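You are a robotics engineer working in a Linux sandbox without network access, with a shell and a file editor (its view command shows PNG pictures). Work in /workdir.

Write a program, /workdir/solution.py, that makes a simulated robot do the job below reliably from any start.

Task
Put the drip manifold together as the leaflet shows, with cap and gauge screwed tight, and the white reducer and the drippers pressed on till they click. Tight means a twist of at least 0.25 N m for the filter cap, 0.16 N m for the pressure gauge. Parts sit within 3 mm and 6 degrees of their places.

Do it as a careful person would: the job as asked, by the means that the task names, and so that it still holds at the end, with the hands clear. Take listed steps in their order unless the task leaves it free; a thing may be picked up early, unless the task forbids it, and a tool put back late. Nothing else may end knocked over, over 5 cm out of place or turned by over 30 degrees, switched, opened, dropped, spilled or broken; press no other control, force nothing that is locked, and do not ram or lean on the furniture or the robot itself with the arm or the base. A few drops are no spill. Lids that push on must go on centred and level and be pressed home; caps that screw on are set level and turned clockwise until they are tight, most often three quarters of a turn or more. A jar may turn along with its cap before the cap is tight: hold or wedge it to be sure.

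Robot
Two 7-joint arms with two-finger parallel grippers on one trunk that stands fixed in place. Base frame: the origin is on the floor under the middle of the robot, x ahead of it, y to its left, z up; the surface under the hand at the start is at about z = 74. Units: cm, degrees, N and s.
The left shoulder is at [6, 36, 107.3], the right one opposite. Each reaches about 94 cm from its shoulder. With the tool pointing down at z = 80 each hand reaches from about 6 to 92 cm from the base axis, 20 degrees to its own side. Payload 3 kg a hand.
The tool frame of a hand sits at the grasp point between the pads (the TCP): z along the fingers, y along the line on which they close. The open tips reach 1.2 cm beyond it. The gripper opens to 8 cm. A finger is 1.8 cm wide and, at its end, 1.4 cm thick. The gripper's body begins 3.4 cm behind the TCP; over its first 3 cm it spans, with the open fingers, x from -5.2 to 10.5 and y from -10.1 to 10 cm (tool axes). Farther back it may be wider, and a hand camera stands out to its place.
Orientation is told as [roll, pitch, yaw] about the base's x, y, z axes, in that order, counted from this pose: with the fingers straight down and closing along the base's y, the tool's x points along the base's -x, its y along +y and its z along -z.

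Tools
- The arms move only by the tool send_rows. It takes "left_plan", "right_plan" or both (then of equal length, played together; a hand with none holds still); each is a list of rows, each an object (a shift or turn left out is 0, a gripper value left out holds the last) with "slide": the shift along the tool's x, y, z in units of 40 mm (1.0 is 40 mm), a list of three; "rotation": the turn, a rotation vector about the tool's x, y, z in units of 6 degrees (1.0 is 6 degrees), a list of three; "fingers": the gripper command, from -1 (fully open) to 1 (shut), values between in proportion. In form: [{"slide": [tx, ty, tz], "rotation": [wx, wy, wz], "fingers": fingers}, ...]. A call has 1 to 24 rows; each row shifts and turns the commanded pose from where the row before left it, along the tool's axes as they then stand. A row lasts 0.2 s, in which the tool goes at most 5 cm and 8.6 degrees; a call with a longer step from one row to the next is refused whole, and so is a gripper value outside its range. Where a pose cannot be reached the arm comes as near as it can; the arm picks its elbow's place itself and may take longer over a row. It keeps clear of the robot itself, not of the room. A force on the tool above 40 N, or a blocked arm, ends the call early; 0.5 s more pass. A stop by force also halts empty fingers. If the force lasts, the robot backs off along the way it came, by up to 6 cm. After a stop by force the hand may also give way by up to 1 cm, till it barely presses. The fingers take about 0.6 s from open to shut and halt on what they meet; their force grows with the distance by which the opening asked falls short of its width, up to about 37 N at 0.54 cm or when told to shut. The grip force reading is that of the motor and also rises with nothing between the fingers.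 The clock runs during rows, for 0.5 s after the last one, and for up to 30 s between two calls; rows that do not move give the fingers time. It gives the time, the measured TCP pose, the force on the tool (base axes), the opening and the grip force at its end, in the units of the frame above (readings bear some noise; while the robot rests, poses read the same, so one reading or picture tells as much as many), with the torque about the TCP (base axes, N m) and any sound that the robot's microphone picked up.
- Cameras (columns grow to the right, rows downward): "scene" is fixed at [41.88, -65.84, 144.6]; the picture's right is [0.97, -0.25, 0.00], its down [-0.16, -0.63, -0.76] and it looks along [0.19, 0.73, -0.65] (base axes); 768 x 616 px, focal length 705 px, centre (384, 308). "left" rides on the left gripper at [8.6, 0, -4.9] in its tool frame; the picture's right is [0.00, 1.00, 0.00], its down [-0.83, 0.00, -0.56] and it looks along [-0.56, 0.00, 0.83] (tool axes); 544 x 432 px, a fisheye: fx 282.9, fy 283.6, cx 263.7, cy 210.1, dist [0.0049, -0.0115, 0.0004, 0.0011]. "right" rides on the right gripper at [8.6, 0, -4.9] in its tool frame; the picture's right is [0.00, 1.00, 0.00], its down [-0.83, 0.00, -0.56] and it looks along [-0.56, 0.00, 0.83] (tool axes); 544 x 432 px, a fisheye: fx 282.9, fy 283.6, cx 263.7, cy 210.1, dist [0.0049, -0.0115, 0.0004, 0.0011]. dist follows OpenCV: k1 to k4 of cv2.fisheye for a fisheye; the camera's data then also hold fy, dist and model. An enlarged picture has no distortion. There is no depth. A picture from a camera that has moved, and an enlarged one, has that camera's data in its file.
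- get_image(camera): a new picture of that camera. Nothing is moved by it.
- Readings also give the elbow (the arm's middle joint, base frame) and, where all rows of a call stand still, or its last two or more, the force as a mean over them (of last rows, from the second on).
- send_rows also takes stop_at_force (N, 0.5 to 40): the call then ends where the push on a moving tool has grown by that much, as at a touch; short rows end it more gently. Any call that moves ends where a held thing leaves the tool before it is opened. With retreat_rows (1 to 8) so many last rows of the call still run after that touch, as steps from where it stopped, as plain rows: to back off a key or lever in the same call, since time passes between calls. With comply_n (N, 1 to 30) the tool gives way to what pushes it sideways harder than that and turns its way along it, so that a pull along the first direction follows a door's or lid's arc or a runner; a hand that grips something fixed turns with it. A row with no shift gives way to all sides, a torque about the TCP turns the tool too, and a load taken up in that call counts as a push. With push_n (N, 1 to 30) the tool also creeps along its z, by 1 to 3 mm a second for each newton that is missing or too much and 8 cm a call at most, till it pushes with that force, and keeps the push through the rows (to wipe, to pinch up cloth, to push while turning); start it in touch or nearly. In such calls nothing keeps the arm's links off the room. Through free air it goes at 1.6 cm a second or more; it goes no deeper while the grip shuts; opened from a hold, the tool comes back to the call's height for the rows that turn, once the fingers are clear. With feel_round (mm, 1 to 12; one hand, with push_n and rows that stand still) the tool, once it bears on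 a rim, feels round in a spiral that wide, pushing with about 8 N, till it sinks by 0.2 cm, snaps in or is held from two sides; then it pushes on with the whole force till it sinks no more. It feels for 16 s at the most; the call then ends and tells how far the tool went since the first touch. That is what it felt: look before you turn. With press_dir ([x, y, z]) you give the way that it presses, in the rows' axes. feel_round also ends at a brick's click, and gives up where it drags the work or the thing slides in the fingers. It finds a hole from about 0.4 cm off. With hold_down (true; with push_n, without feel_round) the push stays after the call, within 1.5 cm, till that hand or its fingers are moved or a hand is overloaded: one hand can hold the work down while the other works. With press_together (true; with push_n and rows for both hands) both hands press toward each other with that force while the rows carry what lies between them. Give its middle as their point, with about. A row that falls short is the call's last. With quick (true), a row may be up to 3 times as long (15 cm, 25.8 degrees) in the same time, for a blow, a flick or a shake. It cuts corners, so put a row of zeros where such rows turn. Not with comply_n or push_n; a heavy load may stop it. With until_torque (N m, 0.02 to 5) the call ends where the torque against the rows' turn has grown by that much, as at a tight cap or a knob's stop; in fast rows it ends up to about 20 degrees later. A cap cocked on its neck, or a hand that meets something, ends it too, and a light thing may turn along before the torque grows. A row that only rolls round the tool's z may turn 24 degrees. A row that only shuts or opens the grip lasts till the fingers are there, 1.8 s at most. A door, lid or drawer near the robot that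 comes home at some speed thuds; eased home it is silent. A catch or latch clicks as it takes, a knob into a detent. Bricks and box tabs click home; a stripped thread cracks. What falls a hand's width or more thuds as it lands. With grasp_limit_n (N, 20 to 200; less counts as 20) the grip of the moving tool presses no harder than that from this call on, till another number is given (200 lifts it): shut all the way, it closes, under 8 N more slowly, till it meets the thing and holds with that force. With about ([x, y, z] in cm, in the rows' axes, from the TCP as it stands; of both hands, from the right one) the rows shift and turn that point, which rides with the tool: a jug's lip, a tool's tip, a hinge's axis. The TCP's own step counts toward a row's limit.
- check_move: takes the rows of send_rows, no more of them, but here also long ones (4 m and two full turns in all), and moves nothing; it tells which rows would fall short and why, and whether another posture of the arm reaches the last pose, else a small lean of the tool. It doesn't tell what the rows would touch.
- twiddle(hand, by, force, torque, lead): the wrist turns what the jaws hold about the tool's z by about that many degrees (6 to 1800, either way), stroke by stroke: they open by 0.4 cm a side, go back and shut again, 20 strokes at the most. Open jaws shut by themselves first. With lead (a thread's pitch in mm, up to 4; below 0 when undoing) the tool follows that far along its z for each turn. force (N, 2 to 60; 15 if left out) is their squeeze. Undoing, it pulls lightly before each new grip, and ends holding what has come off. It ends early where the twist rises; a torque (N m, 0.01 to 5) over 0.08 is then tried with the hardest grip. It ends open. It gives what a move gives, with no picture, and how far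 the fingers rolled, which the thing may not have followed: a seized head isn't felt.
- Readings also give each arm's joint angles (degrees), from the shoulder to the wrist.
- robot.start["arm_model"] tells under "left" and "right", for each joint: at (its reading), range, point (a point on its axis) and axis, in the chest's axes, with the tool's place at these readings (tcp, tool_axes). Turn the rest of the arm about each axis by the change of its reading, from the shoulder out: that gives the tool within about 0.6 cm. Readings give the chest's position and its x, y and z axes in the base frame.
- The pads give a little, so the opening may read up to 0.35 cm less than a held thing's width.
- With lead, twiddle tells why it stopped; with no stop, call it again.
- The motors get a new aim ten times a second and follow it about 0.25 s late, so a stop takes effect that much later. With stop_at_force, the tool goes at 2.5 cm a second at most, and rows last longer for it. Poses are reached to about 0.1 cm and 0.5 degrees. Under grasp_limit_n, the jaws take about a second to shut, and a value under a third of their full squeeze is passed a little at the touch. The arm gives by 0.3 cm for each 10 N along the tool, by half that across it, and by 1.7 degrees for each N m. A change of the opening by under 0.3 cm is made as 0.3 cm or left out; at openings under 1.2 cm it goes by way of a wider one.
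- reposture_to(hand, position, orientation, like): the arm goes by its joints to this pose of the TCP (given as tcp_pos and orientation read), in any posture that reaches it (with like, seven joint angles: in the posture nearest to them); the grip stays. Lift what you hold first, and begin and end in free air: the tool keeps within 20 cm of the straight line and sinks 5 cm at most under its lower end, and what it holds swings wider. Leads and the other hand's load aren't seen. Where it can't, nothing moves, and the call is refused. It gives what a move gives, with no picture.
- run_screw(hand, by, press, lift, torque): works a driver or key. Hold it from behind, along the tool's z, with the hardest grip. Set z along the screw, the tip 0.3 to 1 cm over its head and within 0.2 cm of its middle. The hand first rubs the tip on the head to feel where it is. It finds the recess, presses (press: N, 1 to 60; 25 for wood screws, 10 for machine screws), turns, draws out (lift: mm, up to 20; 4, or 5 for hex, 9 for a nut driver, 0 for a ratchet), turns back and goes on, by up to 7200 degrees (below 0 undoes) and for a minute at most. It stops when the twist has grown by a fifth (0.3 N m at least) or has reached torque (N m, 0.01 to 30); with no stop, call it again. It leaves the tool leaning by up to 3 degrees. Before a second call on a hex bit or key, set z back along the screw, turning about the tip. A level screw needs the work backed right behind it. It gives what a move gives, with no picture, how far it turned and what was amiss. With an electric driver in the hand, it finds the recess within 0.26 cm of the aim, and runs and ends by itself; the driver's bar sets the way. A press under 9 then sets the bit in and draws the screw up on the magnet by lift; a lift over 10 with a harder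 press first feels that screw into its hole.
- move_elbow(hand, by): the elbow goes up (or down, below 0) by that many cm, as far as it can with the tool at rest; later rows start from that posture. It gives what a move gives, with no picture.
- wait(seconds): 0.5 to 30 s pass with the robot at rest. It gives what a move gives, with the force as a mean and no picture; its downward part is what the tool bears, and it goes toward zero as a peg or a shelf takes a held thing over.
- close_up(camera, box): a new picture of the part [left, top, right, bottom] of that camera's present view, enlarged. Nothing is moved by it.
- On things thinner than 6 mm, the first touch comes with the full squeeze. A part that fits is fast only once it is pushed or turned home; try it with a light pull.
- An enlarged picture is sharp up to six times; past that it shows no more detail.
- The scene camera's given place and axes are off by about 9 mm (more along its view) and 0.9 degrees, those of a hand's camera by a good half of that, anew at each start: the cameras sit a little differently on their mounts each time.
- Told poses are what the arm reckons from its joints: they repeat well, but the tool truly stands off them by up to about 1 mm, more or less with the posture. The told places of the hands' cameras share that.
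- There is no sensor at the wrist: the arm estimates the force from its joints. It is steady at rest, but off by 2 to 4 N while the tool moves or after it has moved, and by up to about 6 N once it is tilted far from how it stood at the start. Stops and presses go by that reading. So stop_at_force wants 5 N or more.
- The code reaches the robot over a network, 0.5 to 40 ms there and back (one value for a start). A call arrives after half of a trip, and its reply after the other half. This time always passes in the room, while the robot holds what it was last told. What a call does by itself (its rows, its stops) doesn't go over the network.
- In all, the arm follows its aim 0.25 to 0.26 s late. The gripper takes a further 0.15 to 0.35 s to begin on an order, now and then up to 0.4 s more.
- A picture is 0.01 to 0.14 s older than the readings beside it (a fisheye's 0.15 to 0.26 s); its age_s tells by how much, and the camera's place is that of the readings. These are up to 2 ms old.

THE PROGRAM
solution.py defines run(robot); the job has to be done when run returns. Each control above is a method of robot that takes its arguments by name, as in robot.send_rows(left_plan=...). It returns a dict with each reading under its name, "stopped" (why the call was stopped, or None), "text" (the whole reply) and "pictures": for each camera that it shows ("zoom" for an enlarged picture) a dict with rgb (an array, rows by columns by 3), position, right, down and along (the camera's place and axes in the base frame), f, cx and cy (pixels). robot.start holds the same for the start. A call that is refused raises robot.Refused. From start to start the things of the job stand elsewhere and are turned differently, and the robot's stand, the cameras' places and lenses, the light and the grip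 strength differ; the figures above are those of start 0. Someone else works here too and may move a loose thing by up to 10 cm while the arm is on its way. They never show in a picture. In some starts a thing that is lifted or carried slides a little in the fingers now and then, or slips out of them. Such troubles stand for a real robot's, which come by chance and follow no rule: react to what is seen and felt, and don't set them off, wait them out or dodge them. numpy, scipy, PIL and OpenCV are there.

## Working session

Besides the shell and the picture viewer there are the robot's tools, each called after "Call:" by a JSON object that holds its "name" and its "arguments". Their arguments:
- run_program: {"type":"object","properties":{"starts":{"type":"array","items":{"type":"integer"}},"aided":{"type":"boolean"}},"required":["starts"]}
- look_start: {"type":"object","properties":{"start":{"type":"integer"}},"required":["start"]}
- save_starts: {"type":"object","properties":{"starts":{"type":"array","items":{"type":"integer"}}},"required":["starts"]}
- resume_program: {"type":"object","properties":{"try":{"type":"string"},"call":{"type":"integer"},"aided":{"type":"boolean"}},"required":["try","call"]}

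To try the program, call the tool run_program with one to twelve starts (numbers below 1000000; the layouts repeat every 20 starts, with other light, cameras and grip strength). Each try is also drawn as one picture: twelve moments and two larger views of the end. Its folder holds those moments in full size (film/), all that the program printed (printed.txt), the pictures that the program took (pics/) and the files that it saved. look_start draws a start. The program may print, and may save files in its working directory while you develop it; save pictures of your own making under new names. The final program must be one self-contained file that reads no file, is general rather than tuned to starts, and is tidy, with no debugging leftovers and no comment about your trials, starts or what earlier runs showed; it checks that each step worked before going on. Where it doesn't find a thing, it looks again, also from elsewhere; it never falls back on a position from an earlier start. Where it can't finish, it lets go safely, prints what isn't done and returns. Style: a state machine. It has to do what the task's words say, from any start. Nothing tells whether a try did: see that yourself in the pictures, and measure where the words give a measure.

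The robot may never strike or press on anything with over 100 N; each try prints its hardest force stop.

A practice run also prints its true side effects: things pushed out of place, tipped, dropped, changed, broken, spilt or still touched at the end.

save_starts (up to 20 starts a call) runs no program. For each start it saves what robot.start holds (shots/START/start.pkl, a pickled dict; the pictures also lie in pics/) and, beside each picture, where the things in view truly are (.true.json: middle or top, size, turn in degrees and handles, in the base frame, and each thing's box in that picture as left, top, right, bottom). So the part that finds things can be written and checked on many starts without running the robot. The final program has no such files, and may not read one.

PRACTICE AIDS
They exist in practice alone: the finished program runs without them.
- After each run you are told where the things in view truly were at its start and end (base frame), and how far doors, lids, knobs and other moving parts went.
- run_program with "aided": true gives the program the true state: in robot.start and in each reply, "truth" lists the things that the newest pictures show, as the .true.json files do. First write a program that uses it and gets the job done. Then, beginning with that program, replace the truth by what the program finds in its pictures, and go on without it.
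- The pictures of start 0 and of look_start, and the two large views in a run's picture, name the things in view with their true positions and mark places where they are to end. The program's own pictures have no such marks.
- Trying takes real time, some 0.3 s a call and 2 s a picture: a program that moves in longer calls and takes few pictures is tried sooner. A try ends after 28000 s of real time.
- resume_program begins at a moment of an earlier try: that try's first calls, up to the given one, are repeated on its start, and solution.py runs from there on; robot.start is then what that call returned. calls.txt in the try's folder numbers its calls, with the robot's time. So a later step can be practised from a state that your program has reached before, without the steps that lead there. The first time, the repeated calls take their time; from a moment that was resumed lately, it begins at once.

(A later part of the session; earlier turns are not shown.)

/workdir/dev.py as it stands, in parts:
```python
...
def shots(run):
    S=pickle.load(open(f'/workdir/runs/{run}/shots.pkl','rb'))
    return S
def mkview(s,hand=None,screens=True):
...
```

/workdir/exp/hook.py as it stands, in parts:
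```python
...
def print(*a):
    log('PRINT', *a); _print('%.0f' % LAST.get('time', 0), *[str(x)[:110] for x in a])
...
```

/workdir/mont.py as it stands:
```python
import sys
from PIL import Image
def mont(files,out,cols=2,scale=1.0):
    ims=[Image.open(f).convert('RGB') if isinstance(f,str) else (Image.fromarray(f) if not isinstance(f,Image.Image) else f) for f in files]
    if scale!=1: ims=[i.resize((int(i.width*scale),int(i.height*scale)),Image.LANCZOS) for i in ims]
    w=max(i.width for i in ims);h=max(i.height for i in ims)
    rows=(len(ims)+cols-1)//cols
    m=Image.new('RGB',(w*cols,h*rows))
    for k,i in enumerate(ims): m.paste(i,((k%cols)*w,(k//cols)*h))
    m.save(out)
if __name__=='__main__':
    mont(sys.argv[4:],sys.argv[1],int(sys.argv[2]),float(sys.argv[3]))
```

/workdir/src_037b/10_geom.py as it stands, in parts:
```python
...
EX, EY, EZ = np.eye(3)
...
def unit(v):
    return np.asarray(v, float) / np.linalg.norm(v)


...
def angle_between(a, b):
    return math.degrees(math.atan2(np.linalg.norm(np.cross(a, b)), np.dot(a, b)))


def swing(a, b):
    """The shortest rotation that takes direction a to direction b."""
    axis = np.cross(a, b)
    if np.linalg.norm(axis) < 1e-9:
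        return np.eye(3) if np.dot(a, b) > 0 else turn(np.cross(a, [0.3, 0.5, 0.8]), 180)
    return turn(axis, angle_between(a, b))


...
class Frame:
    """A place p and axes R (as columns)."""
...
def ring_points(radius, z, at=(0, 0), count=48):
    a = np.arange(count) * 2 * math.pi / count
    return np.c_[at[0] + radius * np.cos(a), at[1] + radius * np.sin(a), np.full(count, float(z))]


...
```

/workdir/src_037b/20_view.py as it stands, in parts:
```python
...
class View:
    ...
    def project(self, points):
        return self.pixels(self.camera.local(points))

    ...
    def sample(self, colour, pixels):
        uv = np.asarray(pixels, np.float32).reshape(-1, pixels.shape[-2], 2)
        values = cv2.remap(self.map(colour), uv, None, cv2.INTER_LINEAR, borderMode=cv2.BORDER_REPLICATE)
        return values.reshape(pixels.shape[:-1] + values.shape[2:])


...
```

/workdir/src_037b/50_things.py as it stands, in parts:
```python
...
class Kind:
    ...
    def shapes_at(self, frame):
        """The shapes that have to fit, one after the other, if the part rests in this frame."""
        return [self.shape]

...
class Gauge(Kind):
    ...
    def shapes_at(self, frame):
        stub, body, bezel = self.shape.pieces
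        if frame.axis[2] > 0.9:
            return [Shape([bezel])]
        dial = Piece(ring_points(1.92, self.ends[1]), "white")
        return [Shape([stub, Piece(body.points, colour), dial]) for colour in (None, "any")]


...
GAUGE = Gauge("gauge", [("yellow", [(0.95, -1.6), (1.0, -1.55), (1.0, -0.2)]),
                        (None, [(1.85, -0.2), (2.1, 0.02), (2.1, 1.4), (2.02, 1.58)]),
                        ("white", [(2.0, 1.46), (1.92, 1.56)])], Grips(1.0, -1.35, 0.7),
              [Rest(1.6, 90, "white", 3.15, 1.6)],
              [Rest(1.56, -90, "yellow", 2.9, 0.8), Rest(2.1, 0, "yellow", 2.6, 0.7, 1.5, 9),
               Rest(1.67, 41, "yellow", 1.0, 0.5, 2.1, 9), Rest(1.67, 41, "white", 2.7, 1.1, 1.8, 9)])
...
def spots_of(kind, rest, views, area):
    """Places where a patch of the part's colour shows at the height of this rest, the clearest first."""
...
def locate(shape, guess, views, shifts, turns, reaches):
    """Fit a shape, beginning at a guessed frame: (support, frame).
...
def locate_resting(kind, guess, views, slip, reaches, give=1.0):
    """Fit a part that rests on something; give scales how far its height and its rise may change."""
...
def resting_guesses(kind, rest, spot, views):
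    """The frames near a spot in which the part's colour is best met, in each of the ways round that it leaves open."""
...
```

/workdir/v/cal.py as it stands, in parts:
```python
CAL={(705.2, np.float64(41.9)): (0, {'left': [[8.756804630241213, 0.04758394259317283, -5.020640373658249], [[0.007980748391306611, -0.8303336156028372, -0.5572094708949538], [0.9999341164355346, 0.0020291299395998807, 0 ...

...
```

Call:
{"name": "run_program", "arguments": {"starts": [405,400,402,407]}}

```text
start 405: the program crashed; ended at 404 s after 200 calls; force stops 1, the hardest at 40 N; side effects: dm gauge is still touched; picture: runs/038_start405/film.png
truly, at the start (base frame, cm): mesh filter middle [81.5, 36.7, 77.0], turned 148.0 degrees; rubber seal middle [68.0, 27.2, 76.2], turned -90.0 degrees; filter cap middle [57.2, 13.1, 75.9], turned -104.0 degrees; pressure gauge middle [70.2, -8.1, 75.6], turned -85.0 degrees; pressure reducer middle [81.8, 18.6, 75.5], turned -113.0 degrees; dripper middle [65.2, -2.4, 75.0], turned -10.0 degrees; dripper middle [51.9, -16.4, 75.0], turned -7.0 degrees; dripper middle [86.4, -12.3, 75.0], turned -175.0 degrees; dripper middle [60.1, 1.6, 75.0], turned 79.0 degrees; dripper middle [64.3, -21.5, 75.0], turned -124.0 degrees; dripper middle [82.3, -20.1, 75.0], turned 44.0 degrees
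truly, at the end (base frame, cm): mesh filter middle [81.5, 36.7, 77.0], turned 148.0 degrees; rubber seal middle [68.0, 27.2, 76.2], turned -90.0 degrees; filter cap middle [57.2, 13.1, 75.9], turned -104.0 degrees; pressure gauge middle [79.0, 0.8, 81.5], turned -88.0 degrees; pressure reducer middle [81.8, 18.6, 75.5], turned -113.0 degrees; dripper middle [65.2, -2.4, 75.0], turned -10.0 degrees; dripper middle [51.9, -16.4, 75.0], turned -7.0 degrees; dripper middle [86.4, -12.3, 75.0], turned -175.0 degrees; dripper middle [60.1, 1.6, 75.0], turned 79.0 degrees; dripper middle [64.3, -21.5, 75.0], turned -124.0 degrees; dripper middle [82.3, -20.1, 75.0], turned 44.0 degrees; leaflet middle [100.7, 2.4, 87.3], turned -93.0 degrees
84 TEST seated, setbacks 0.00
96 TEST drop at [49.93 -6.55 76.04] [-0.6  -0.14  0.79] up 0.1
143 TEST seated, setbacks 0.25
153 TEST drop at [49.78 36.36 76.05] [ 0.41 -0.46  0.78] up 0.1
186 trouble in BRING: the gauge slipped out of the fingers
192 trouble in RECOVER: the gauge slipped out of the fingers
256 TEST seated, setbacks 2.25
264 TEST drop at [53.04 -7.79 77.89] [0.17 0.03 0.98] up 2.1
294 TEST seated, setbacks 0.25
306 TEST drop at [43.93  4.35 75.93] [-0.66 -0.39  0.64] up 0.1
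354 TEST seated, setbacks 0.25
363 TEST drop at [48.75 39.55 75.98] [0.66 0.09 0.74] up 0.1
403 TEST seated, setbacks 0.25
robot 404 s, real 833 s, cpu 74 s, 65 pics
Traceback (most recent call last):
  File "solution.py", line 2131, in run
    try: _run(robot)
         ~~~~^^^^^^^
  File "solution.py", line 2064, in run
    rig.move(hand, hand.pose.moved(4 * EZ), step=1)
    ~~~~~~~~^^^^^^^^^^^^^^^^^^^^^^^^^^^^^^^^^^^^^^^
  File "solution.py", line 557, in move
    raise Trouble(stopped or "the %s arm fell short" % hand.name)
<run_path>.Trouble: stopped in row 6 (left hand): the force on the tool passed its limit at 40 N (the readings are from after the stop); the commanded pose is now the measured one

start 400: the program ran to its end; ended at 971 s after 440 calls; force stops 0; side effects: none; picture: runs/038_start400/film.png
truly, at the start (base frame, cm): mesh filter middle [77.0, 27.6, 77.0], turned -164.0 degrees; rubber seal middle [63.0, 37.2, 76.2], turned -90.0 degrees; filter cap middle [65.3, 5.8, 75.9], turned -45.0 degrees; pressure gauge middle [59.9, 18.5, 75.6], turned -138.0 degrees; pressure reducer middle [50.8, 41.8, 75.5], turned -111.0 degrees; dripper middle [72.3, -31.8, 75.0], turned -36.0 degrees; dripper middle [56.6, -9.3, 75.0], turned 48.0 degrees; dripper middle [76.0, -17.9, 75.0], turned 52.0 degrees; dripper middle [76.6, -22.6, 75.0], turned -125.0 degrees; dripper middle [68.1, -8.1, 75.0], turned -122.0 degrees; dripper middle [63.7, -10.8, 75.0], turned -42.0 degrees
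truly, at the end (base frame, cm): mesh filter middle [77.0, 27.6, 77.0], turned -164.0 degrees; rubber seal middle [63.0, 37.2, 76.2], turned -90.0 degrees; filter cap middle [65.3, 5.8, 75.9], turned -45.0 degrees; pressure gauge middle [74.0, 10.8, 81.0], turned 57.0 degrees; pressure reducer middle [50.8, 41.8, 75.5], turned -111.0 degrees; dripper middle [72.3, -31.8, 75.0], turned -36.0 degrees; dripper middle [56.6, -9.3, 75.0], turned 48.0 degrees; dripper middle [76.0, -17.9, 75.0], turned 52.0 degrees; dripper middle [76.6, -22.6, 75.0], turned -125.0 degrees; dripper middle [68.1, -8.1, 75.0], turned -122.0 degrees; dripper middle [63.7, -10.8, 75.0], turned -42.0 degrees
85 TEST seated, setbacks 0.00
94 TEST drop at [48.88  7.52 75.94] [ 0.68 -0.09  0.72] up 0.1
137 TEST seated, setbacks 0.25
152 TEST drop at [ 43.6  -17.3   76.03] [-0.35  0.36  0.87] up 0.1
207 TEST seated, setbacks 0.25
219 TEST drop at [48.44 -6.63 80.43] [-0.01 -0.01  1.  ] up 4.7
305 TEST seated, setbacks 0.25
322 TEST drop at [48.14 24.17 76.06] [-0.58 -0.02  0.81] up 0.1
372 TEST seated, setbacks 0.25
384 TEST drop at [ 49.02 -17.26  76.08] [-0.26 -0.42  0.87] up 0.1
430 TEST seated, setbacks 0.25
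440 TEST drop at [76.21 44.57 80.57] [ 0.02 -0.01  1.  ] up 5.0
472 TEST seated, setbacks 0.25
486 TEST drop at [53.02  7.19 76.02] [-0.54  0.21  0.81] up 0.1
538 TEST seated, setbacks 0.25
548 TEST drop at [42.07 21.2  76.03] [ 0.3  -0.58  0.76] up 0.1
592 TEST seated, setbacks 0.25
601 TEST drop at [52.35 13.4  79.15] [ 0.04 -0.06  1.  ] up 3.4
620 trouble in LOOK: the gauge is no longer where it was
680 trouble in PICK: the left arm fell short
704 trouble in PICK: the left arm fell short
730 trouble in LOOK: the gauge is no longer where it was
799 trouble in PICK: the left arm fell short
957 the gauge resists with 0.32 N m
971 Not fitted: filter, seal, cap, reducer, red dripper, red dripper, green dripper, green dripper, yellow dripper
robot 971 s, real 1916 s, cpu 122 s, 111 pics

start 402: the program ran to its end; ended at 836 s after 382 calls; force stops 0; side effects: none; picture: runs/038_start402/film.png
truly, at the start (base frame, cm): mesh filter middle [75.0, 27.0, 77.0], turned 78.0 degrees; rubber seal middle [58.0, 17.2, 76.2], turned -90.0 degrees; filter cap middle [69.8, 14.0, 75.9], turned 72.0 degrees; pressure gauge middle [69.2, 28.9, 75.6], turned 11.0 degrees; pressure reducer middle [48.2, 5.6, 75.5], turned -138.0 degrees; dripper middle [54.6, -20.2, 75.0], turned 48.0 degrees; dripper middle [63.2, -27.8, 75.0], turned -30.0 degrees; dripper middle [72.0, -32.7, 75.0], turned -151.0 degrees; dripper middle [60.1, -4.2, 75.0], turned -83.0 degrees; dripper middle [50.7, -40.5, 75.0], turned -179.0 degrees; dripper middle [52.4, -33.4, 75.0], turned 145.0 degrees; leaflet middle [89.4, -13.1, 87.3], turned -91.0 degrees
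truly, at the end (base frame, cm): mesh filter middle [75.0, 27.0, 77.0], turned 78.0 degrees; rubber seal middle [58.0, 17.2, 76.2], turned -90.0 degrees; filter cap middle [69.8, 14.0, 75.9], turned 72.0 degrees; pressure gauge middle [69.0, -9.2, 81.0], turned -144.0 degrees; pressure reducer middle [48.2, 5.6, 75.5], turned -138.0 degrees; dripper middle [54.6, -20.2, 75.0], turned 48.0 degrees; dripper middle [63.2, -27.8, 75.0], turned -30.0 degrees; dripper middle [72.0, -32.7, 75.0], turned -151.0 degrees; dripper middle [60.1, -4.2, 75.0], turned -83.0 degrees; dripper middle [50.7, -40.5, 75.0], turned -179.0 degrees; dripper middle [52.4, -33.4, 75.0], turned 145.0 degrees
93 TEST seated, setbacks 0.00
102 TEST drop at [46.67 25.9  76.14] [ 0.58 -0.21  0.79] up 0.1
170 TEST seated, setbacks 0.25
183 TEST drop at [57.21 34.37 76.09] [-0.36 -0.31  0.88] up 0.1
231 TEST seated, setbacks 0.25
241 TEST drop at [72.19 36.85 79.94] [ 0.14 -0.14  0.98] up 4.2
345 TEST seated, setbacks 0.75
358 TEST drop at [52.9  -6.43 76.02] [ 0.49 -0.24  0.84] up 0.1
410 TEST seated, setbacks 0.25
418 TEST drop at [43.23  0.16 75.97] [-0.55  0.43  0.72] up 0.1
466 TEST seated, setbacks 0.25
479 TEST drop at [52.79 -2.22 78.16] [ 0.23 -0.08  0.97] up 2.3
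517 TEST seated, setbacks 0.25
524 TEST drop at [ 47.05 -10.87  76.01] [-0.55  0.11  0.82] up 0.1
572 TEST seated, setbacks 0.25
581 TEST drop at [ 44.2  -10.25  76.  ] [-0.51 -0.19  0.84] up 0.1
631 TEST seated, setbacks 0.25
641 TEST drop at [48.97 16.4  80.17] [-0.02  0.33  0.94] up 4.3
823 the gauge resists with 0.31 N m
836 Not fitted: filter, seal, cap, reducer, red dripper, red dripper, green dripper, green dripper, yellow dripper
robot 836 s, real 1689 s, cpu 94 s, 94 pics

start 407: the program ran to its end; ended at 640 s after 315 calls; force stops 0; side effects: none; picture: runs/038_start407/film.png
truly, at the start (base frame, cm): mesh filter middle [54.3, 2.7, 77.0], turned -126.0 degrees; rubber seal middle [58.0, 22.2, 76.2], turned -90.0 degrees; filter cap middle [86.3, 20.2, 75.9], turned 73.0 degrees; pressure gauge middle [68.3, 16.9, 75.6], turned -2.0 degrees; pressure reducer middle [41.7, 25.1, 75.5], turned -91.0 degrees; dripper middle [76.4, -4.9, 75.0], turned 86.0 degrees; dripper middle [45.5, -9.5, 75.0], turned -22.0 degrees; dripper middle [71.8, -38.6, 75.0], turned -22.0 degrees; dripper middle [58.2, -35.1, 75.0], turned -33.0 degrees; dripper middle [74.8, -24.3, 75.0], turned -90.0 degrees; dripper middle [68.0, -23.0, 75.0], turned 45.0 degrees; leaflet middle [91.7, -12.1, 87.3], turned -96.0 degrees
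truly, at the end (base frame, cm): mesh filter middle [54.3, 2.7, 77.0], turned -126.0 degrees; rubber seal middle [58.0, 22.2, 76.2], turned -90.0 degrees; filter cap middle [86.3, 20.2, 75.9], turned 73.0 degrees; pressure gauge middle [69.0, -4.2, 81.0], turned 39.0 degrees; pressure reducer middle [41.7, 25.1, 75.5], turned -91.0 degrees; dripper middle [76.4, -4.9, 75.0], turned 86.0 degrees; dripper middle [45.5, -9.5, 75.0], turned -22.0 degrees; dripper middle [71.8, -38.6, 75.0], turned -22.0 degrees; dripper middle [58.2, -35.1, 75.0], turned -33.0 degrees; dripper middle [74.8, -24.3, 75.0], turned -90.0 degrees; dripper middle [68.0, -23.0, 75.0], turned 45.0 degrees
85 TEST seated, setbacks 0.00
97 TEST drop at [51.04 33.81 76.33] [ 0.07 -0.61  0.79] up 0.1
141 TEST seated, setbacks 0.25
155 TEST drop at [72.01 39.09 76.  ] [-0.72 -0.15  0.68] up 0.1
205 TEST seated, setbacks 0.25
212 TEST drop at [48.16 -2.36 77.14] [0.22 0.18 0.96] up 1.3
253 TEST seated, setbacks 0.25
263 TEST drop at [ 49.98 -14.2   76.02] [-0.05  0.47  0.88] up 0.1
307 TEST seated, setbacks 0.25
316 TEST drop at [50.61  6.66 76.16] [-0.45  0.59  0.67] up 0.1
361 TEST seated, setbacks 0.25
370 TEST drop at [59.06 -1.52 78.33] [-0.   -0.37  0.93] up 2.4
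406 TEST seated, setbacks 0.25
416 TEST drop at [51.46 15.07 75.97] [-0.55  0.29  0.78] up 0.1
464 TEST seated, setbacks 0.25
474 TEST drop at [53.56  8.05 76.06] [0.11 0.54 0.83] up 0.1
520 TEST seated, setbacks 0.25
531 TEST drop at [66.76 31.43 77.28] [-0.2   0.19  0.96] up 1.4
622 the gauge resists with 0.28 N m
640 Not fitted: filter, seal, cap, reducer, red dripper, red dripper, green dripper, green dripper, yellow dripper
robot 640 s, real 1294 s, cpu 64 s, 83 pics
```

```bash
cd /workdir; sed 's/ F\[[^]]*\] M\[[^]]*\]//' runs/038_start400/log.txt | awk '$1+0>=598 && $1+0<=880 || /^   \[pic/ && p {print} {p=($1+0>=598 && $1+0<=880)}' | cut -c1-200 | grep -v "found [rygcfs][eia][dlepra]" | head -190
```

```text
 599.1 move L [52.35 13.32 81.59] y-52 t5 w4.12 J[-40  53  66 125 -65  57  16]  
 601.2 move L [52.38 13.34 80.17] y-53 t5 w4.12 J[-39  54  64 125 -67  56  16]  
 601.2 PRINT TEST drop at [52.35 13.4  79.15] [ 0.04 -0.06  1.  ] up 3.4
 603.1 grip 6.0 L [52.38 13.35 80.17] y-53 t5 w6.02 J[-39  54  64 125 -67  56  16]
 606.9 move L [52.32 13.32 85.14] y-53 t5 w6.02 J[-43  50  71 126 -61  60  14]  
 606.9 == CHOOSE gauge
 606.9 chosen gauge BRING left c2.5 [51.47 12.94 76.6 ] y-0 t0 l0 w6.20 span4.20 seat left t0 c2.5 n29
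 606.9 == LOOK gauge
 610.7 move L [51.97 12.96 87.57] y3 t15 w8.00 J[-42  47  70 122 -41  63  56]  
   [pic 80 left look<look<drive]
 615.1 move L [51.51 12.47 87.59] y-87 t15 w8.00 J[-39  50  75 124 -64  73 -15]  
   [pic 81 left look<look<drive]
 620.0 move L [48.3  12.7  97.98] y3 t15 w8.00 J[-56  37  89 126 -30  70  54]  
   [pic 82 left look<look<drive]
 620.0 PRINT trouble in LOOK: the gauge is no longer where it was
 620.0 == RECOVER gauge
 625.8 move L [63.01 49.99 98.01] y-0 t-0 w8.00 J[-83  48  82 113 -52  69  19]  
 628.9 untwist L [63.   50.02 98.02] y0 t0 w8.00 J[-12  12  -2 116   0  51 -14]
 628.9 == SURVEY gauge
   [pic 83 left look<survey<drive]
 640.6 == MAP gauge
 640.6   found green dripper 0.99 [ 76.56 -22.61  75.02] [ 0.6   0.8  -0.01]
 640.6   found green dripper 0.89 [ 75.94 -17.99  75.05] [0.56 0.83 0.  ]
 640.6   found gauge 0.81 [51.43 14.71 75.72] [-0.46  0.57  0.68]
 640.6 == CHOOSE gauge
 640.6 chosen gauge BRING left c6.1 [50.96 15.28 76.4 ] y129 t47 l0 w6.17 span4.17 seat left t0 c2.5 n29
 640.6 == LOOK gauge
 671.6 move L [51.14 14.42 87.62] y-145 t15 w8.00 J[ 10  11  16 140 -37  27 -87]  
   [pic 89 left look<look<drive]
 671.6   found gauge 0.85 [51.37 14.63 75.77] [-0.46  0.58  0.67]
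   [pic 90 left zoom<sharpen<look]
 671.6 sharpen 0.82 [0.05 0.02 0.17] turn 1.5 [51.42 14.65 75.94] [-0.46  0.6   0.66]
 671.6 planned gauge BRING left c5.7 [50.96 15.25 76.6 ] y127 t49 l0 w6.20 span4.20 seat left t0 c2.5 n29
 671.6 == PICK gauge
 680.3 move L [51.07 15.2  81.33] y87 t29 w6.19 J[-36  46  52 152   3 -33  81]  OFF 1.24 41.5
 680.3 PRINT trouble in PICK: the left arm fell short
 680.3 == RECOVER gauge
 686.4 move L [63.01 49.97 98.  ] y0 t0 w8.00 J[-77  32  70 114 -35  59  10]  
 689.2 untwist L [62.96 49.99 98.04] y-0 t0 w8.00 J[-13  12  -1 116   0  51 -14]
 689.2 == CHOOSE gauge
 689.2 chosen gauge BRING left c8.1 [50.96 15.25 76.6 ] y127 t49 l0 w6.20 span4.20 seat left t0 c2.5 n29
 689.2 == LOOK gauge
 695.8 move L [51.19 14.33 87.97] y-145 t15 w8.00 J[  6  10  19 140 -38  28 -87]  OFF 0.18 0.2
   [pic 91 left look<look<drive]
 695.8   found gauge 0.81 [51.38 14.63 75.75] [-0.45  0.59  0.67]
   [pic 92 left zoom<sharpen<look]
 695.8 sharpen 0.75 [0.06 0.01 0.18] turn 0.7 [51.44 14.64 75.93] [-0.46  0.6   0.66]
 695.8 planned gauge BRING left c8.1 [50.98 15.24 76.59] y127 t49 l0 w6.19 span4.19 seat left t0 c2.5 n29
 695.8 == PICK gauge
 704.5 move L [51.05 15.16 81.47] y87 t29 w6.19 J[-36  46  52 152   4 -33  81]  OFF 1.38 41.4
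 704.5 PRINT trouble in PICK: the left arm fell short
 704.5 == RECOVER gauge
 710.5 move L [62.96 50.05 97.97] y-0 t0 w8.00 J[-78  31  70 115 -35  59   9]  
 713.3 untwist L [63.05 50.03 98.04] y-0 t0 w8.00 J[-13  12  -1 116   1  51 -14]
 713.3 == CHOOSE gauge
 713.3 chosen gauge BRING left c10.2 [50.98 15.24 76.59] y-53 t-33 l-0 w6.19 span4.19 seat left t16 c6.9 n27
 713.3 == LOOK gauge
 717.2 move L [51.83 14.27 87.7 ] y-55 t15 w8.00 J[ 11  18  17 126 -15  52 -17]  OFF 0.24 0.1
   [pic 93 left look<look<drive]
 721.8 move L [51.79 14.92 87.87] y35 t15 w8.00 J[ 11  14  11 130  14  45  46]  
   [pic 94 left look<look<drive]
 729.5 move L [51.02 14.36 87.86] y-145 t15 w8.00 J[  5  10  20 140 -38  28 -86]  
   [pic 95 left look<look<drive]
 729.5 PRINT trouble in LOOK: the gauge is no longer where it was
 729.5 == RECOVER gauge
 738.2 move L [63.09 50.01 97.96] y-0 t-0 w8.00 J[-13  13   0 116   1  51 -15]  
 738.2 == SURVEY gauge
   [pic 96 left look<survey<drive]
 750.0 == MAP gauge
 750.0   found green dripper 0.97 [ 76.58 -22.61  75.01] [ 0.6   0.8  -0.01]
 750.0   found green dripper 0.90 [ 75.95 -18.02  75.05] [0.56 0.83 0.  ]
 750.0   found gauge 0.83 [51.4  14.71 75.74] [-0.46  0.57  0.68]
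 750.0 == CHOOSE gauge
 750.0 chosen gauge BRING left c9.3 [50.94 15.28 76.42] y-51 t-31 l0 w6.20 span4.20 seat left t16 c6.9 n27
 750.0 == LOOK gauge
 777.0 move L [51.71 14.29 87.71] y-55 t15 w8.00 J[ 13  17  14 126 -14  52 -18]  
   [pic 102 left look<look<drive]
 781.7 move L [51.79 14.98 87.71] y35 t15 w8.00 J[ 13  14   9 130  15  45  45]  
   [pic 103 left look<look<drive]
 789.4 move L [51.06 14.49 87.7 ] y-145 t15 w8.00 J[  7  10  18 140 -37  27 -87]  
   [pic 104 left look<look<drive]
 789.4   found gauge 0.78 [51.38 14.64 75.73] [-0.47  0.57  0.67]
   [pic 105 left zoom<sharpen<look]
 789.4 sharpen 0.81 [0.05 0.01 0.15] turn 2.1 [51.43 14.65 75.88] [-0.46  0.6   0.66]
 789.4 planned gauge BRING left c10.3 [50.98 15.25 76.54] y127 t49 l-0 w6.19 span4.19 seat left t0 c2.5 n29
 789.4 == PICK gauge
 798.6 move L [50.98 15.25 81.27] y89 t30 w6.17 J[-33  43  47 152  -4 -32  90]  OFF 1.23 39.7
 798.6 PRINT trouble in PICK: the left arm fell short
 798.6 == RECOVER gauge
 804.9 move L [62.89 50.04 98.01] y-0 t-0 w7.98 J[-80  36  75 114 -41  62  13]  
 807.8 untwist L [62.99 49.98 98.06] y0 t-0 w7.98 J[-13  12  -1 117   0  51 -14]
 807.8 == CHOOSE gauge
 807.8 chosen gauge BRING left c10.6 [50.98 15.25 76.54] y-53 t-33 l0 w6.19 span4.19 seat left t16 c6.9 n27
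 807.8 == LOOK gauge
 811.8 move L [51.62 14.33 87.89] y-55 t15 w7.98 J[ 10  17  17 126 -15  52 -17]  
   [pic 106 left look<look<drive]
 811.8   found gauge 0.77 [51.42 14.69 75.71] [-0.51  0.51  0.7 ]
   [pic 107 left zoom<sharpen<look]
 811.8 sharpen 0.54 [-0.03 -0.02  0.03] turn 3.4 [51.39 14.67 75.74] [-0.46  0.55  0.7 ]
 811.8 planned gauge BRING left c9.2 [50.93 15.22 76.44] y-50 t-30 l0 w6.18 span4.18 seat left t16 c6.9 n27
 811.8 == PICK gauge
 815.5 move L [50.88 15.2  79.93] y-50 t-30 w6.17 J[-16  32  33 149  -7 -20 -33]  
   [pic 108 left zoom<sharpen<pick]
 815.5 sharpen 0.74 [-0.03  0.04  0.04] turn 4.8 [51.37 14.71 75.78] [-0.48  0.6   0.64]
 816.7 move L [50.88 15.27 79.34] y-52 t-30 w6.17 J[-16  33  33 149  -8 -20 -35]  
 819.3 feel L [50.91 15.27 76.46] y-52 t-30 w6.17 J[-13  38  29 147  -8 -23 -37] short 0.03 
 821.0 grip 0.0 L [50.91 15.28 76.46] y-52 t-30 w4.12 J[-13  38  29 147  -8 -23 -37]
 823.1 move L [50.94 15.3  79.97] y-52 t-30 w4.12 J[-17  32  34 149  -9 -19 -34]  
 823.1 == BRING gauge
 826.3 move L [74.04 10.66 86.09] y-55 t21 w4.12 J[ 20  62   6  50 -16  87 -28]  
   [pic 109 left zoom<see_load<bring]
 826.3   in hand fits [0.82, 0.41, 0.63, 0.84, 0.43, 0.82, 0.83, 0.82, 0.26]
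 826.3 in hand 0.85 [0.04 0.01 0.04] turn 0.8 [-0.25  0.01  0.99] [ 0.37 -0.   -0.93]
 828.0 move L [74.07 10.64 83.67] y-56 t21 w4.12 J[ 20  64   6  50 -16  85 -27]  
 830.0 feel L [74.04 10.7  82.57] y-56 t21 w4.12 J[ 20  65   6  50 -16  84 -27] short 0.35 stopped in row 8 (left hand): the force on the tool changed by as much
 831.0 feel L [74.05 10.69 82.56] y-56 t21 w4.12 J[ 20  65   6  49 -16  84 -27] short 0.34 stopped in row 2 (left hand): the force on the tool changed by as much
 831.0 bears at 0.53
 831.0 == SCREW gauge
 835.3 stroke 120 total 120 L [73.91 10.75 82.49] y-175 t22 w4.12 J[   3   46   19   96  -50   27 -119] 
 837.5 grip 5.0 L [73.91 10.75 82.5 ] y-175 t22 w5.04 J[   4   46   19   96  -50   27 -118]
 842.9 grip 0.0 L [74.03 10.71 82.54] y-65 t24 w4.14 J[ 22  65   4  50 -20  84 -35]
 847.1 stroke 110 total 230 L [73.94 10.79 82.48] y-176 t24 w4.12 J[   6   45   16   97  -52   24 -115] 
 849.2 grip 5.0 L [73.94 10.79 82.48] y-175 t24 w5.04 J[   6   45   16   97  -52   24 -115]
 854.7 grip 0.0 L [74.02 10.73 82.5 ] y-66 t24 w4.14 J[ 23  65   4  50 -19  84 -36]
 858.9 stroke 110 total 340 L [74.   10.76 82.45] y-175 t24 w4.12 J[   6   45   15   97  -52   24 -115] 
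 860.7 grip 5.0 L [74.07 10.71 82.42] y-175 t24 w5.04 J[   6   45   15   97  -52   24 -116]
 866.2 grip 0.0 L [74.01 10.78 82.43] y-66 t24 w4.14 J[ 23  65   3  50 -18  84 -36]
 871.1 stroke 110 total 449 L [74.01 10.79 82.39] y-175 t24 w4.14 J[   7   45   14   97  -51   23 -115] 
 873.0 grip 5.0 L [74.   10.79 82.38] y-175 t24 w5.04 J[   7   45   14   97  -51   23 -115]
 878.5 grip 0.0 L [73.99 10.75 82.42] y-66 t24 w4.14 J[ 23  65   3  50 -18  84 -36]
```

```bash
cd /workdir; cat show.py; cat dev.py; python3 show.py 038_start400 v/a.png 3 544 80 81 82 93 94 95
```

```text
from dev import *
# show.py run out cols size idx... : montage of the recorded pictures
run,out,cols,size=sys.argv[1],sys.argv[2],int(sys.argv[3]),int(sys.argv[4])
S=shots(run); idx=[]
for a in sys.argv[5:]:
    if '-' in a[1:]: lo,hi=a.split('-'); idx+=range(int(lo),min(int(hi)+1,len(S)))
    else: idx.append(int(a)%len(S))
ims=[]
for i in idx or range(len(S)):
    im=cv2.imdecode(S[i]['png'],1); k=size/max(im.shape[:2]); im=cv2.resize(im,None,fx=k,fy=k,interpolation=cv2.INTER_AREA)
    c=np.zeros((size,size,3),np.uint8); c[:im.shape[0],:im.shape[1]]=im[:size,:size]
    cv2.putText(c,f"{i} {S[i]['cam'][0]} {S[i]['who'][1]}",(3,14),0,0.45,(255,0,255),1); ims.append(c)
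mont(ims,out,cols,1); print(len(S))
import pickle, glob, json, sys, numpy as np, cv2
from mont import mont
np.set_printoptions(precision=3, suppress=True, linewidth=200)
import os
for f in sorted(glob.glob('/workdir/'+os.environ.get('SRC','src')+'/[0-9]*.py')): exec(compile(open(f).read(),f,'exec'))
def draw(view,shape,q,im=None,col=(255,0,255),k=1):
    if im is None: im=cv2.resize(np.clip(view.rgb,0,255).astype(np.uint8),None,fx=k,fy=k,interpolation=cv2.INTER_CUBIC)
    uv=view.pixels(q)
    for c,a,b,t,n in shape.outline(q,uv,3):
        P=q[a]*(1-t)+q[b]*t
        if not len(P): continue
        ok=view.shows(view.camera(P))
        for (u,v),o in zip((view.pixels(P)+0.5)*k-0.5,ok):
            if abs(u)<5000 and abs(v)<5000: cv2.circle(im,(int(round(u*16)),int(round(v*16))),int(max(10,np.ptp(uv,axis=0).max()*k*16/300)),col if o else (0,255,255),-1,cv2.LINE_AA,4)
    return im
def crop(im,uv,pad=20,size=384):
    lo=uv.min(0)-pad;hi=uv.max(0)+pad;c=(lo+hi)/2;s=(hi-lo).max()/size
    M=np.array([[s,0,c[0]-s*size/2],[0,s,c[1]-s*size/2]])
    return cv2.warpAffine(im,M,(size,size),flags=cv2.INTER_LINEAR|cv2.WARP_INVERSE_MAP)
def shots(run):
    S=pickle.load(open(f'/workdir/runs/{run}/shots.pkl','rb'))
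    return S
def mkview(s,hand=None,screens=True):
    p=dict(s); p['rgb']=cv2.imdecode(s['png'],1)
    h=None
    if s['cam']!='scene':
        h=hand or Hand(s['cam'],1 if s['cam']=='left' else -1)
        if hand is None: h.mount=Frame(*s['mount']); h.gain=s['gain']
        a,b,w=s['poses'][s['cam']]; h.pose=Frame(a,b); h.width=w
    v=View(p,h,[Box(Frame(a,b),-h_,h_) for a,b,h_ in s['screens']] if screens else [])
    v.poses={h:Frame(a,b) for h,(a,b,w) in s['poses'].items()}; v.widths={h:w for h,(a,b,w) in s['poses'].items()}; v.cam=s['cam']; v.who=s['who']
    return v
def truth(start):
    T={}
    for c in ['scene','left','right']:
        for t in json.load(open(f'/workdir/shots/{start%20}/pics/000_{c}.true.json'))['things']: T[(t['name'],tuple(t['centre']))]=t
    return list(T.values())
def hands_for(start):
    import os
    run='007_start%d'%start if start<10 else '008_start%d'%start
    C=pickle.load(open(f'/workdir/runs/{run}/calib.pkl','rb')); H={}
    for n,(p,R,mp,mR,g) in C.items():
        h=Hand(n,1 if n=='left' else -1); h.mount=Frame(p,R); h.manifold=Frame(mp,mR); h.gain=g; H[n]=h
    return H,run
VERBOSE=False
def log(*a):
    if VERBOSE: print(*a)
def bench_for(start):
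    """Bench built from the saved survey (cached)."""
    import os
    H,run=hands_for(start); f=f'/workdir/v/bench{start}.pkl'
    b=Bench([s.kind for s in STEPS]); b.manifold=H['left'].manifold
    K={k.name:k for k in (RED,GREEN,YELLOW,FILTER,SEAL,CAP,GAUGE,REDUCER,RACK,STAND,LEAFLET)}
    if os.path.exists(f):
        sl,lo=pickle.load(open(f,'rb'))
        b.slabs={K[n]:Frame(p,R) for n,p,R in sl}; b.loose=[Part(K[n],Frame(p,R)) for n,p,R in lo]
    else:
        V=[mkview(x,H.get(x['cam'])) for x in shots(run)]; V=[v for v in V if v.lens is not None]
        b.find_slabs(V[2:8]); b.find_loose(V)
        pickle.dump(([(k.name,x.p,x.R) for k,x in b.slabs.items()],[(p.kind.name,p.frame.p,p.frame.R) for p in b.loose]),open(f,'wb'))
    for h in H.values(): h.pose=h.order=h.park; h.width=8.0
    H["left"].other,H["right"].other=H["right"],H["left"]
    return b,(H['left'],H['right'])
111
```

View /workdir/v/a.png

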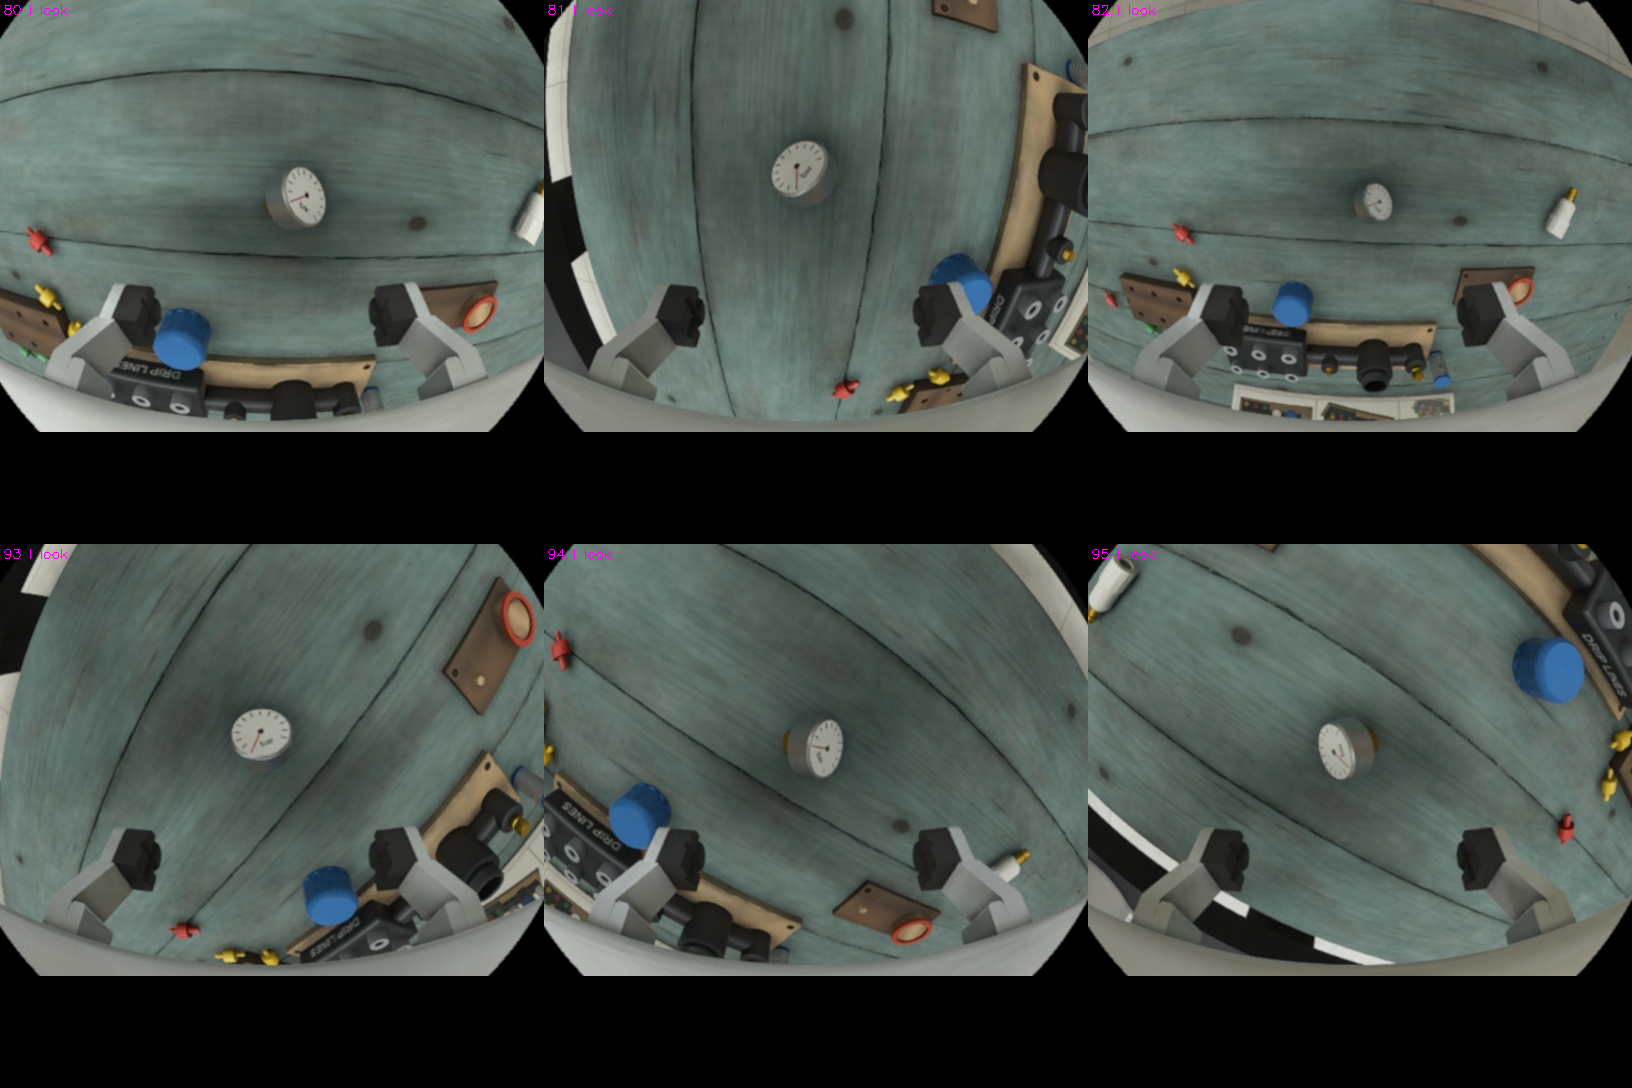

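```bash
cd /workdir; cat > t44.py <<'EOF'
from dev import *
S=shots('038_start400')
true=Frame((51.40,14.66,75.72), swing(EZ,unit([-0.46,0.58,0.67])))
for group in ([80],[81],[80,81],[80,81,82],[93],[94],[95],[93,94,95],[89]):
    V=[mkview(S[i]) for i in group]
    c=true((0,0,1.56)); 
    print(group,'white',[float(np.median(v.sample('white',v.project(true(ring_points(1.0,1.56)))[None]))) for v in V], 'true fit %.2f'%locate_resting(GAUGE,true,V,0.6,(0.6,0.4,0.3,0.2,0.15))[0],
        [round(locate(s,true,V,np.diag([.6,.6,.12]),np.array([10*EX,10*EY]),(0.6,0.4,0.3,0.2,0.15))[0],2) for s in GAUGE.shapes_at(true)])
    for rest in GAUGE.rests+GAUGE.tumbles:
        sp=[s for s in spots_of(GAUGE,rest,V,(true.p[:2],(14,14))) if np.linalg.norm(s[:2]-true.p[:2])<4]
        for s in sp:
            fits=[locate_resting(GAUGE,g,V,0.6,(0.6,0.4,0.3,0.2,0.15)) for g in resting_guesses(GAUGE,rest,s,V)]
            print('    ',rest.rise,rest.colour,s,[(round(a,2),round(angle_between(f.axis,true.axis))) for a,f in fits])
EOF
OMP_NUM_THREADS=1 python3 t44.py | sed 's/np.float64//g'
```

```text
[80] white [0.8162838816642761] true fit 0.82 [(0.87), (0.82)]
[81] white [0.4247277081012726] true fit 0.81 [(0.86), (0.8)]
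[80, 81] white [0.8162838816642761, 0.4247277081012726] true fit 0.76 [(0.81), (0.77)]
[80, 81, 82] white [0.8162838816642761, 0.4247277081012726, 0.46225404739379883] true fit 0.77 [(0.78), (0.8)]
[93] white [0.7595291137695312] true fit 0.73 [(0.93), (0.69)]
[94] white [0.5755862593650818] true fit 0.79 [(0.85), (0.77)]
[95] white [0.8232191801071167] true fit 0.88 [(0.85), (0.89)]
[93, 94, 95] white [0.7595291137695312, 0.5755862593650818, 0.8232191801071167] true fit 0.78 [(0.87), (0.8)]
[89] white [1.0666208267211914] true fit 0.88 [(0.92), (0.9)]
     90 white [50.8  15.86 77.15] [((0.39), 48)]
     41 white [50.8  15.86 76.7 ] [((0.57), 109), ((0.57), 109), ((0.34), 54), ((0.88), 0), ((0.89), 0), ((0.88), 0), ((0.16), 50), ((0.24), 78), ((0.57), 109)]
```

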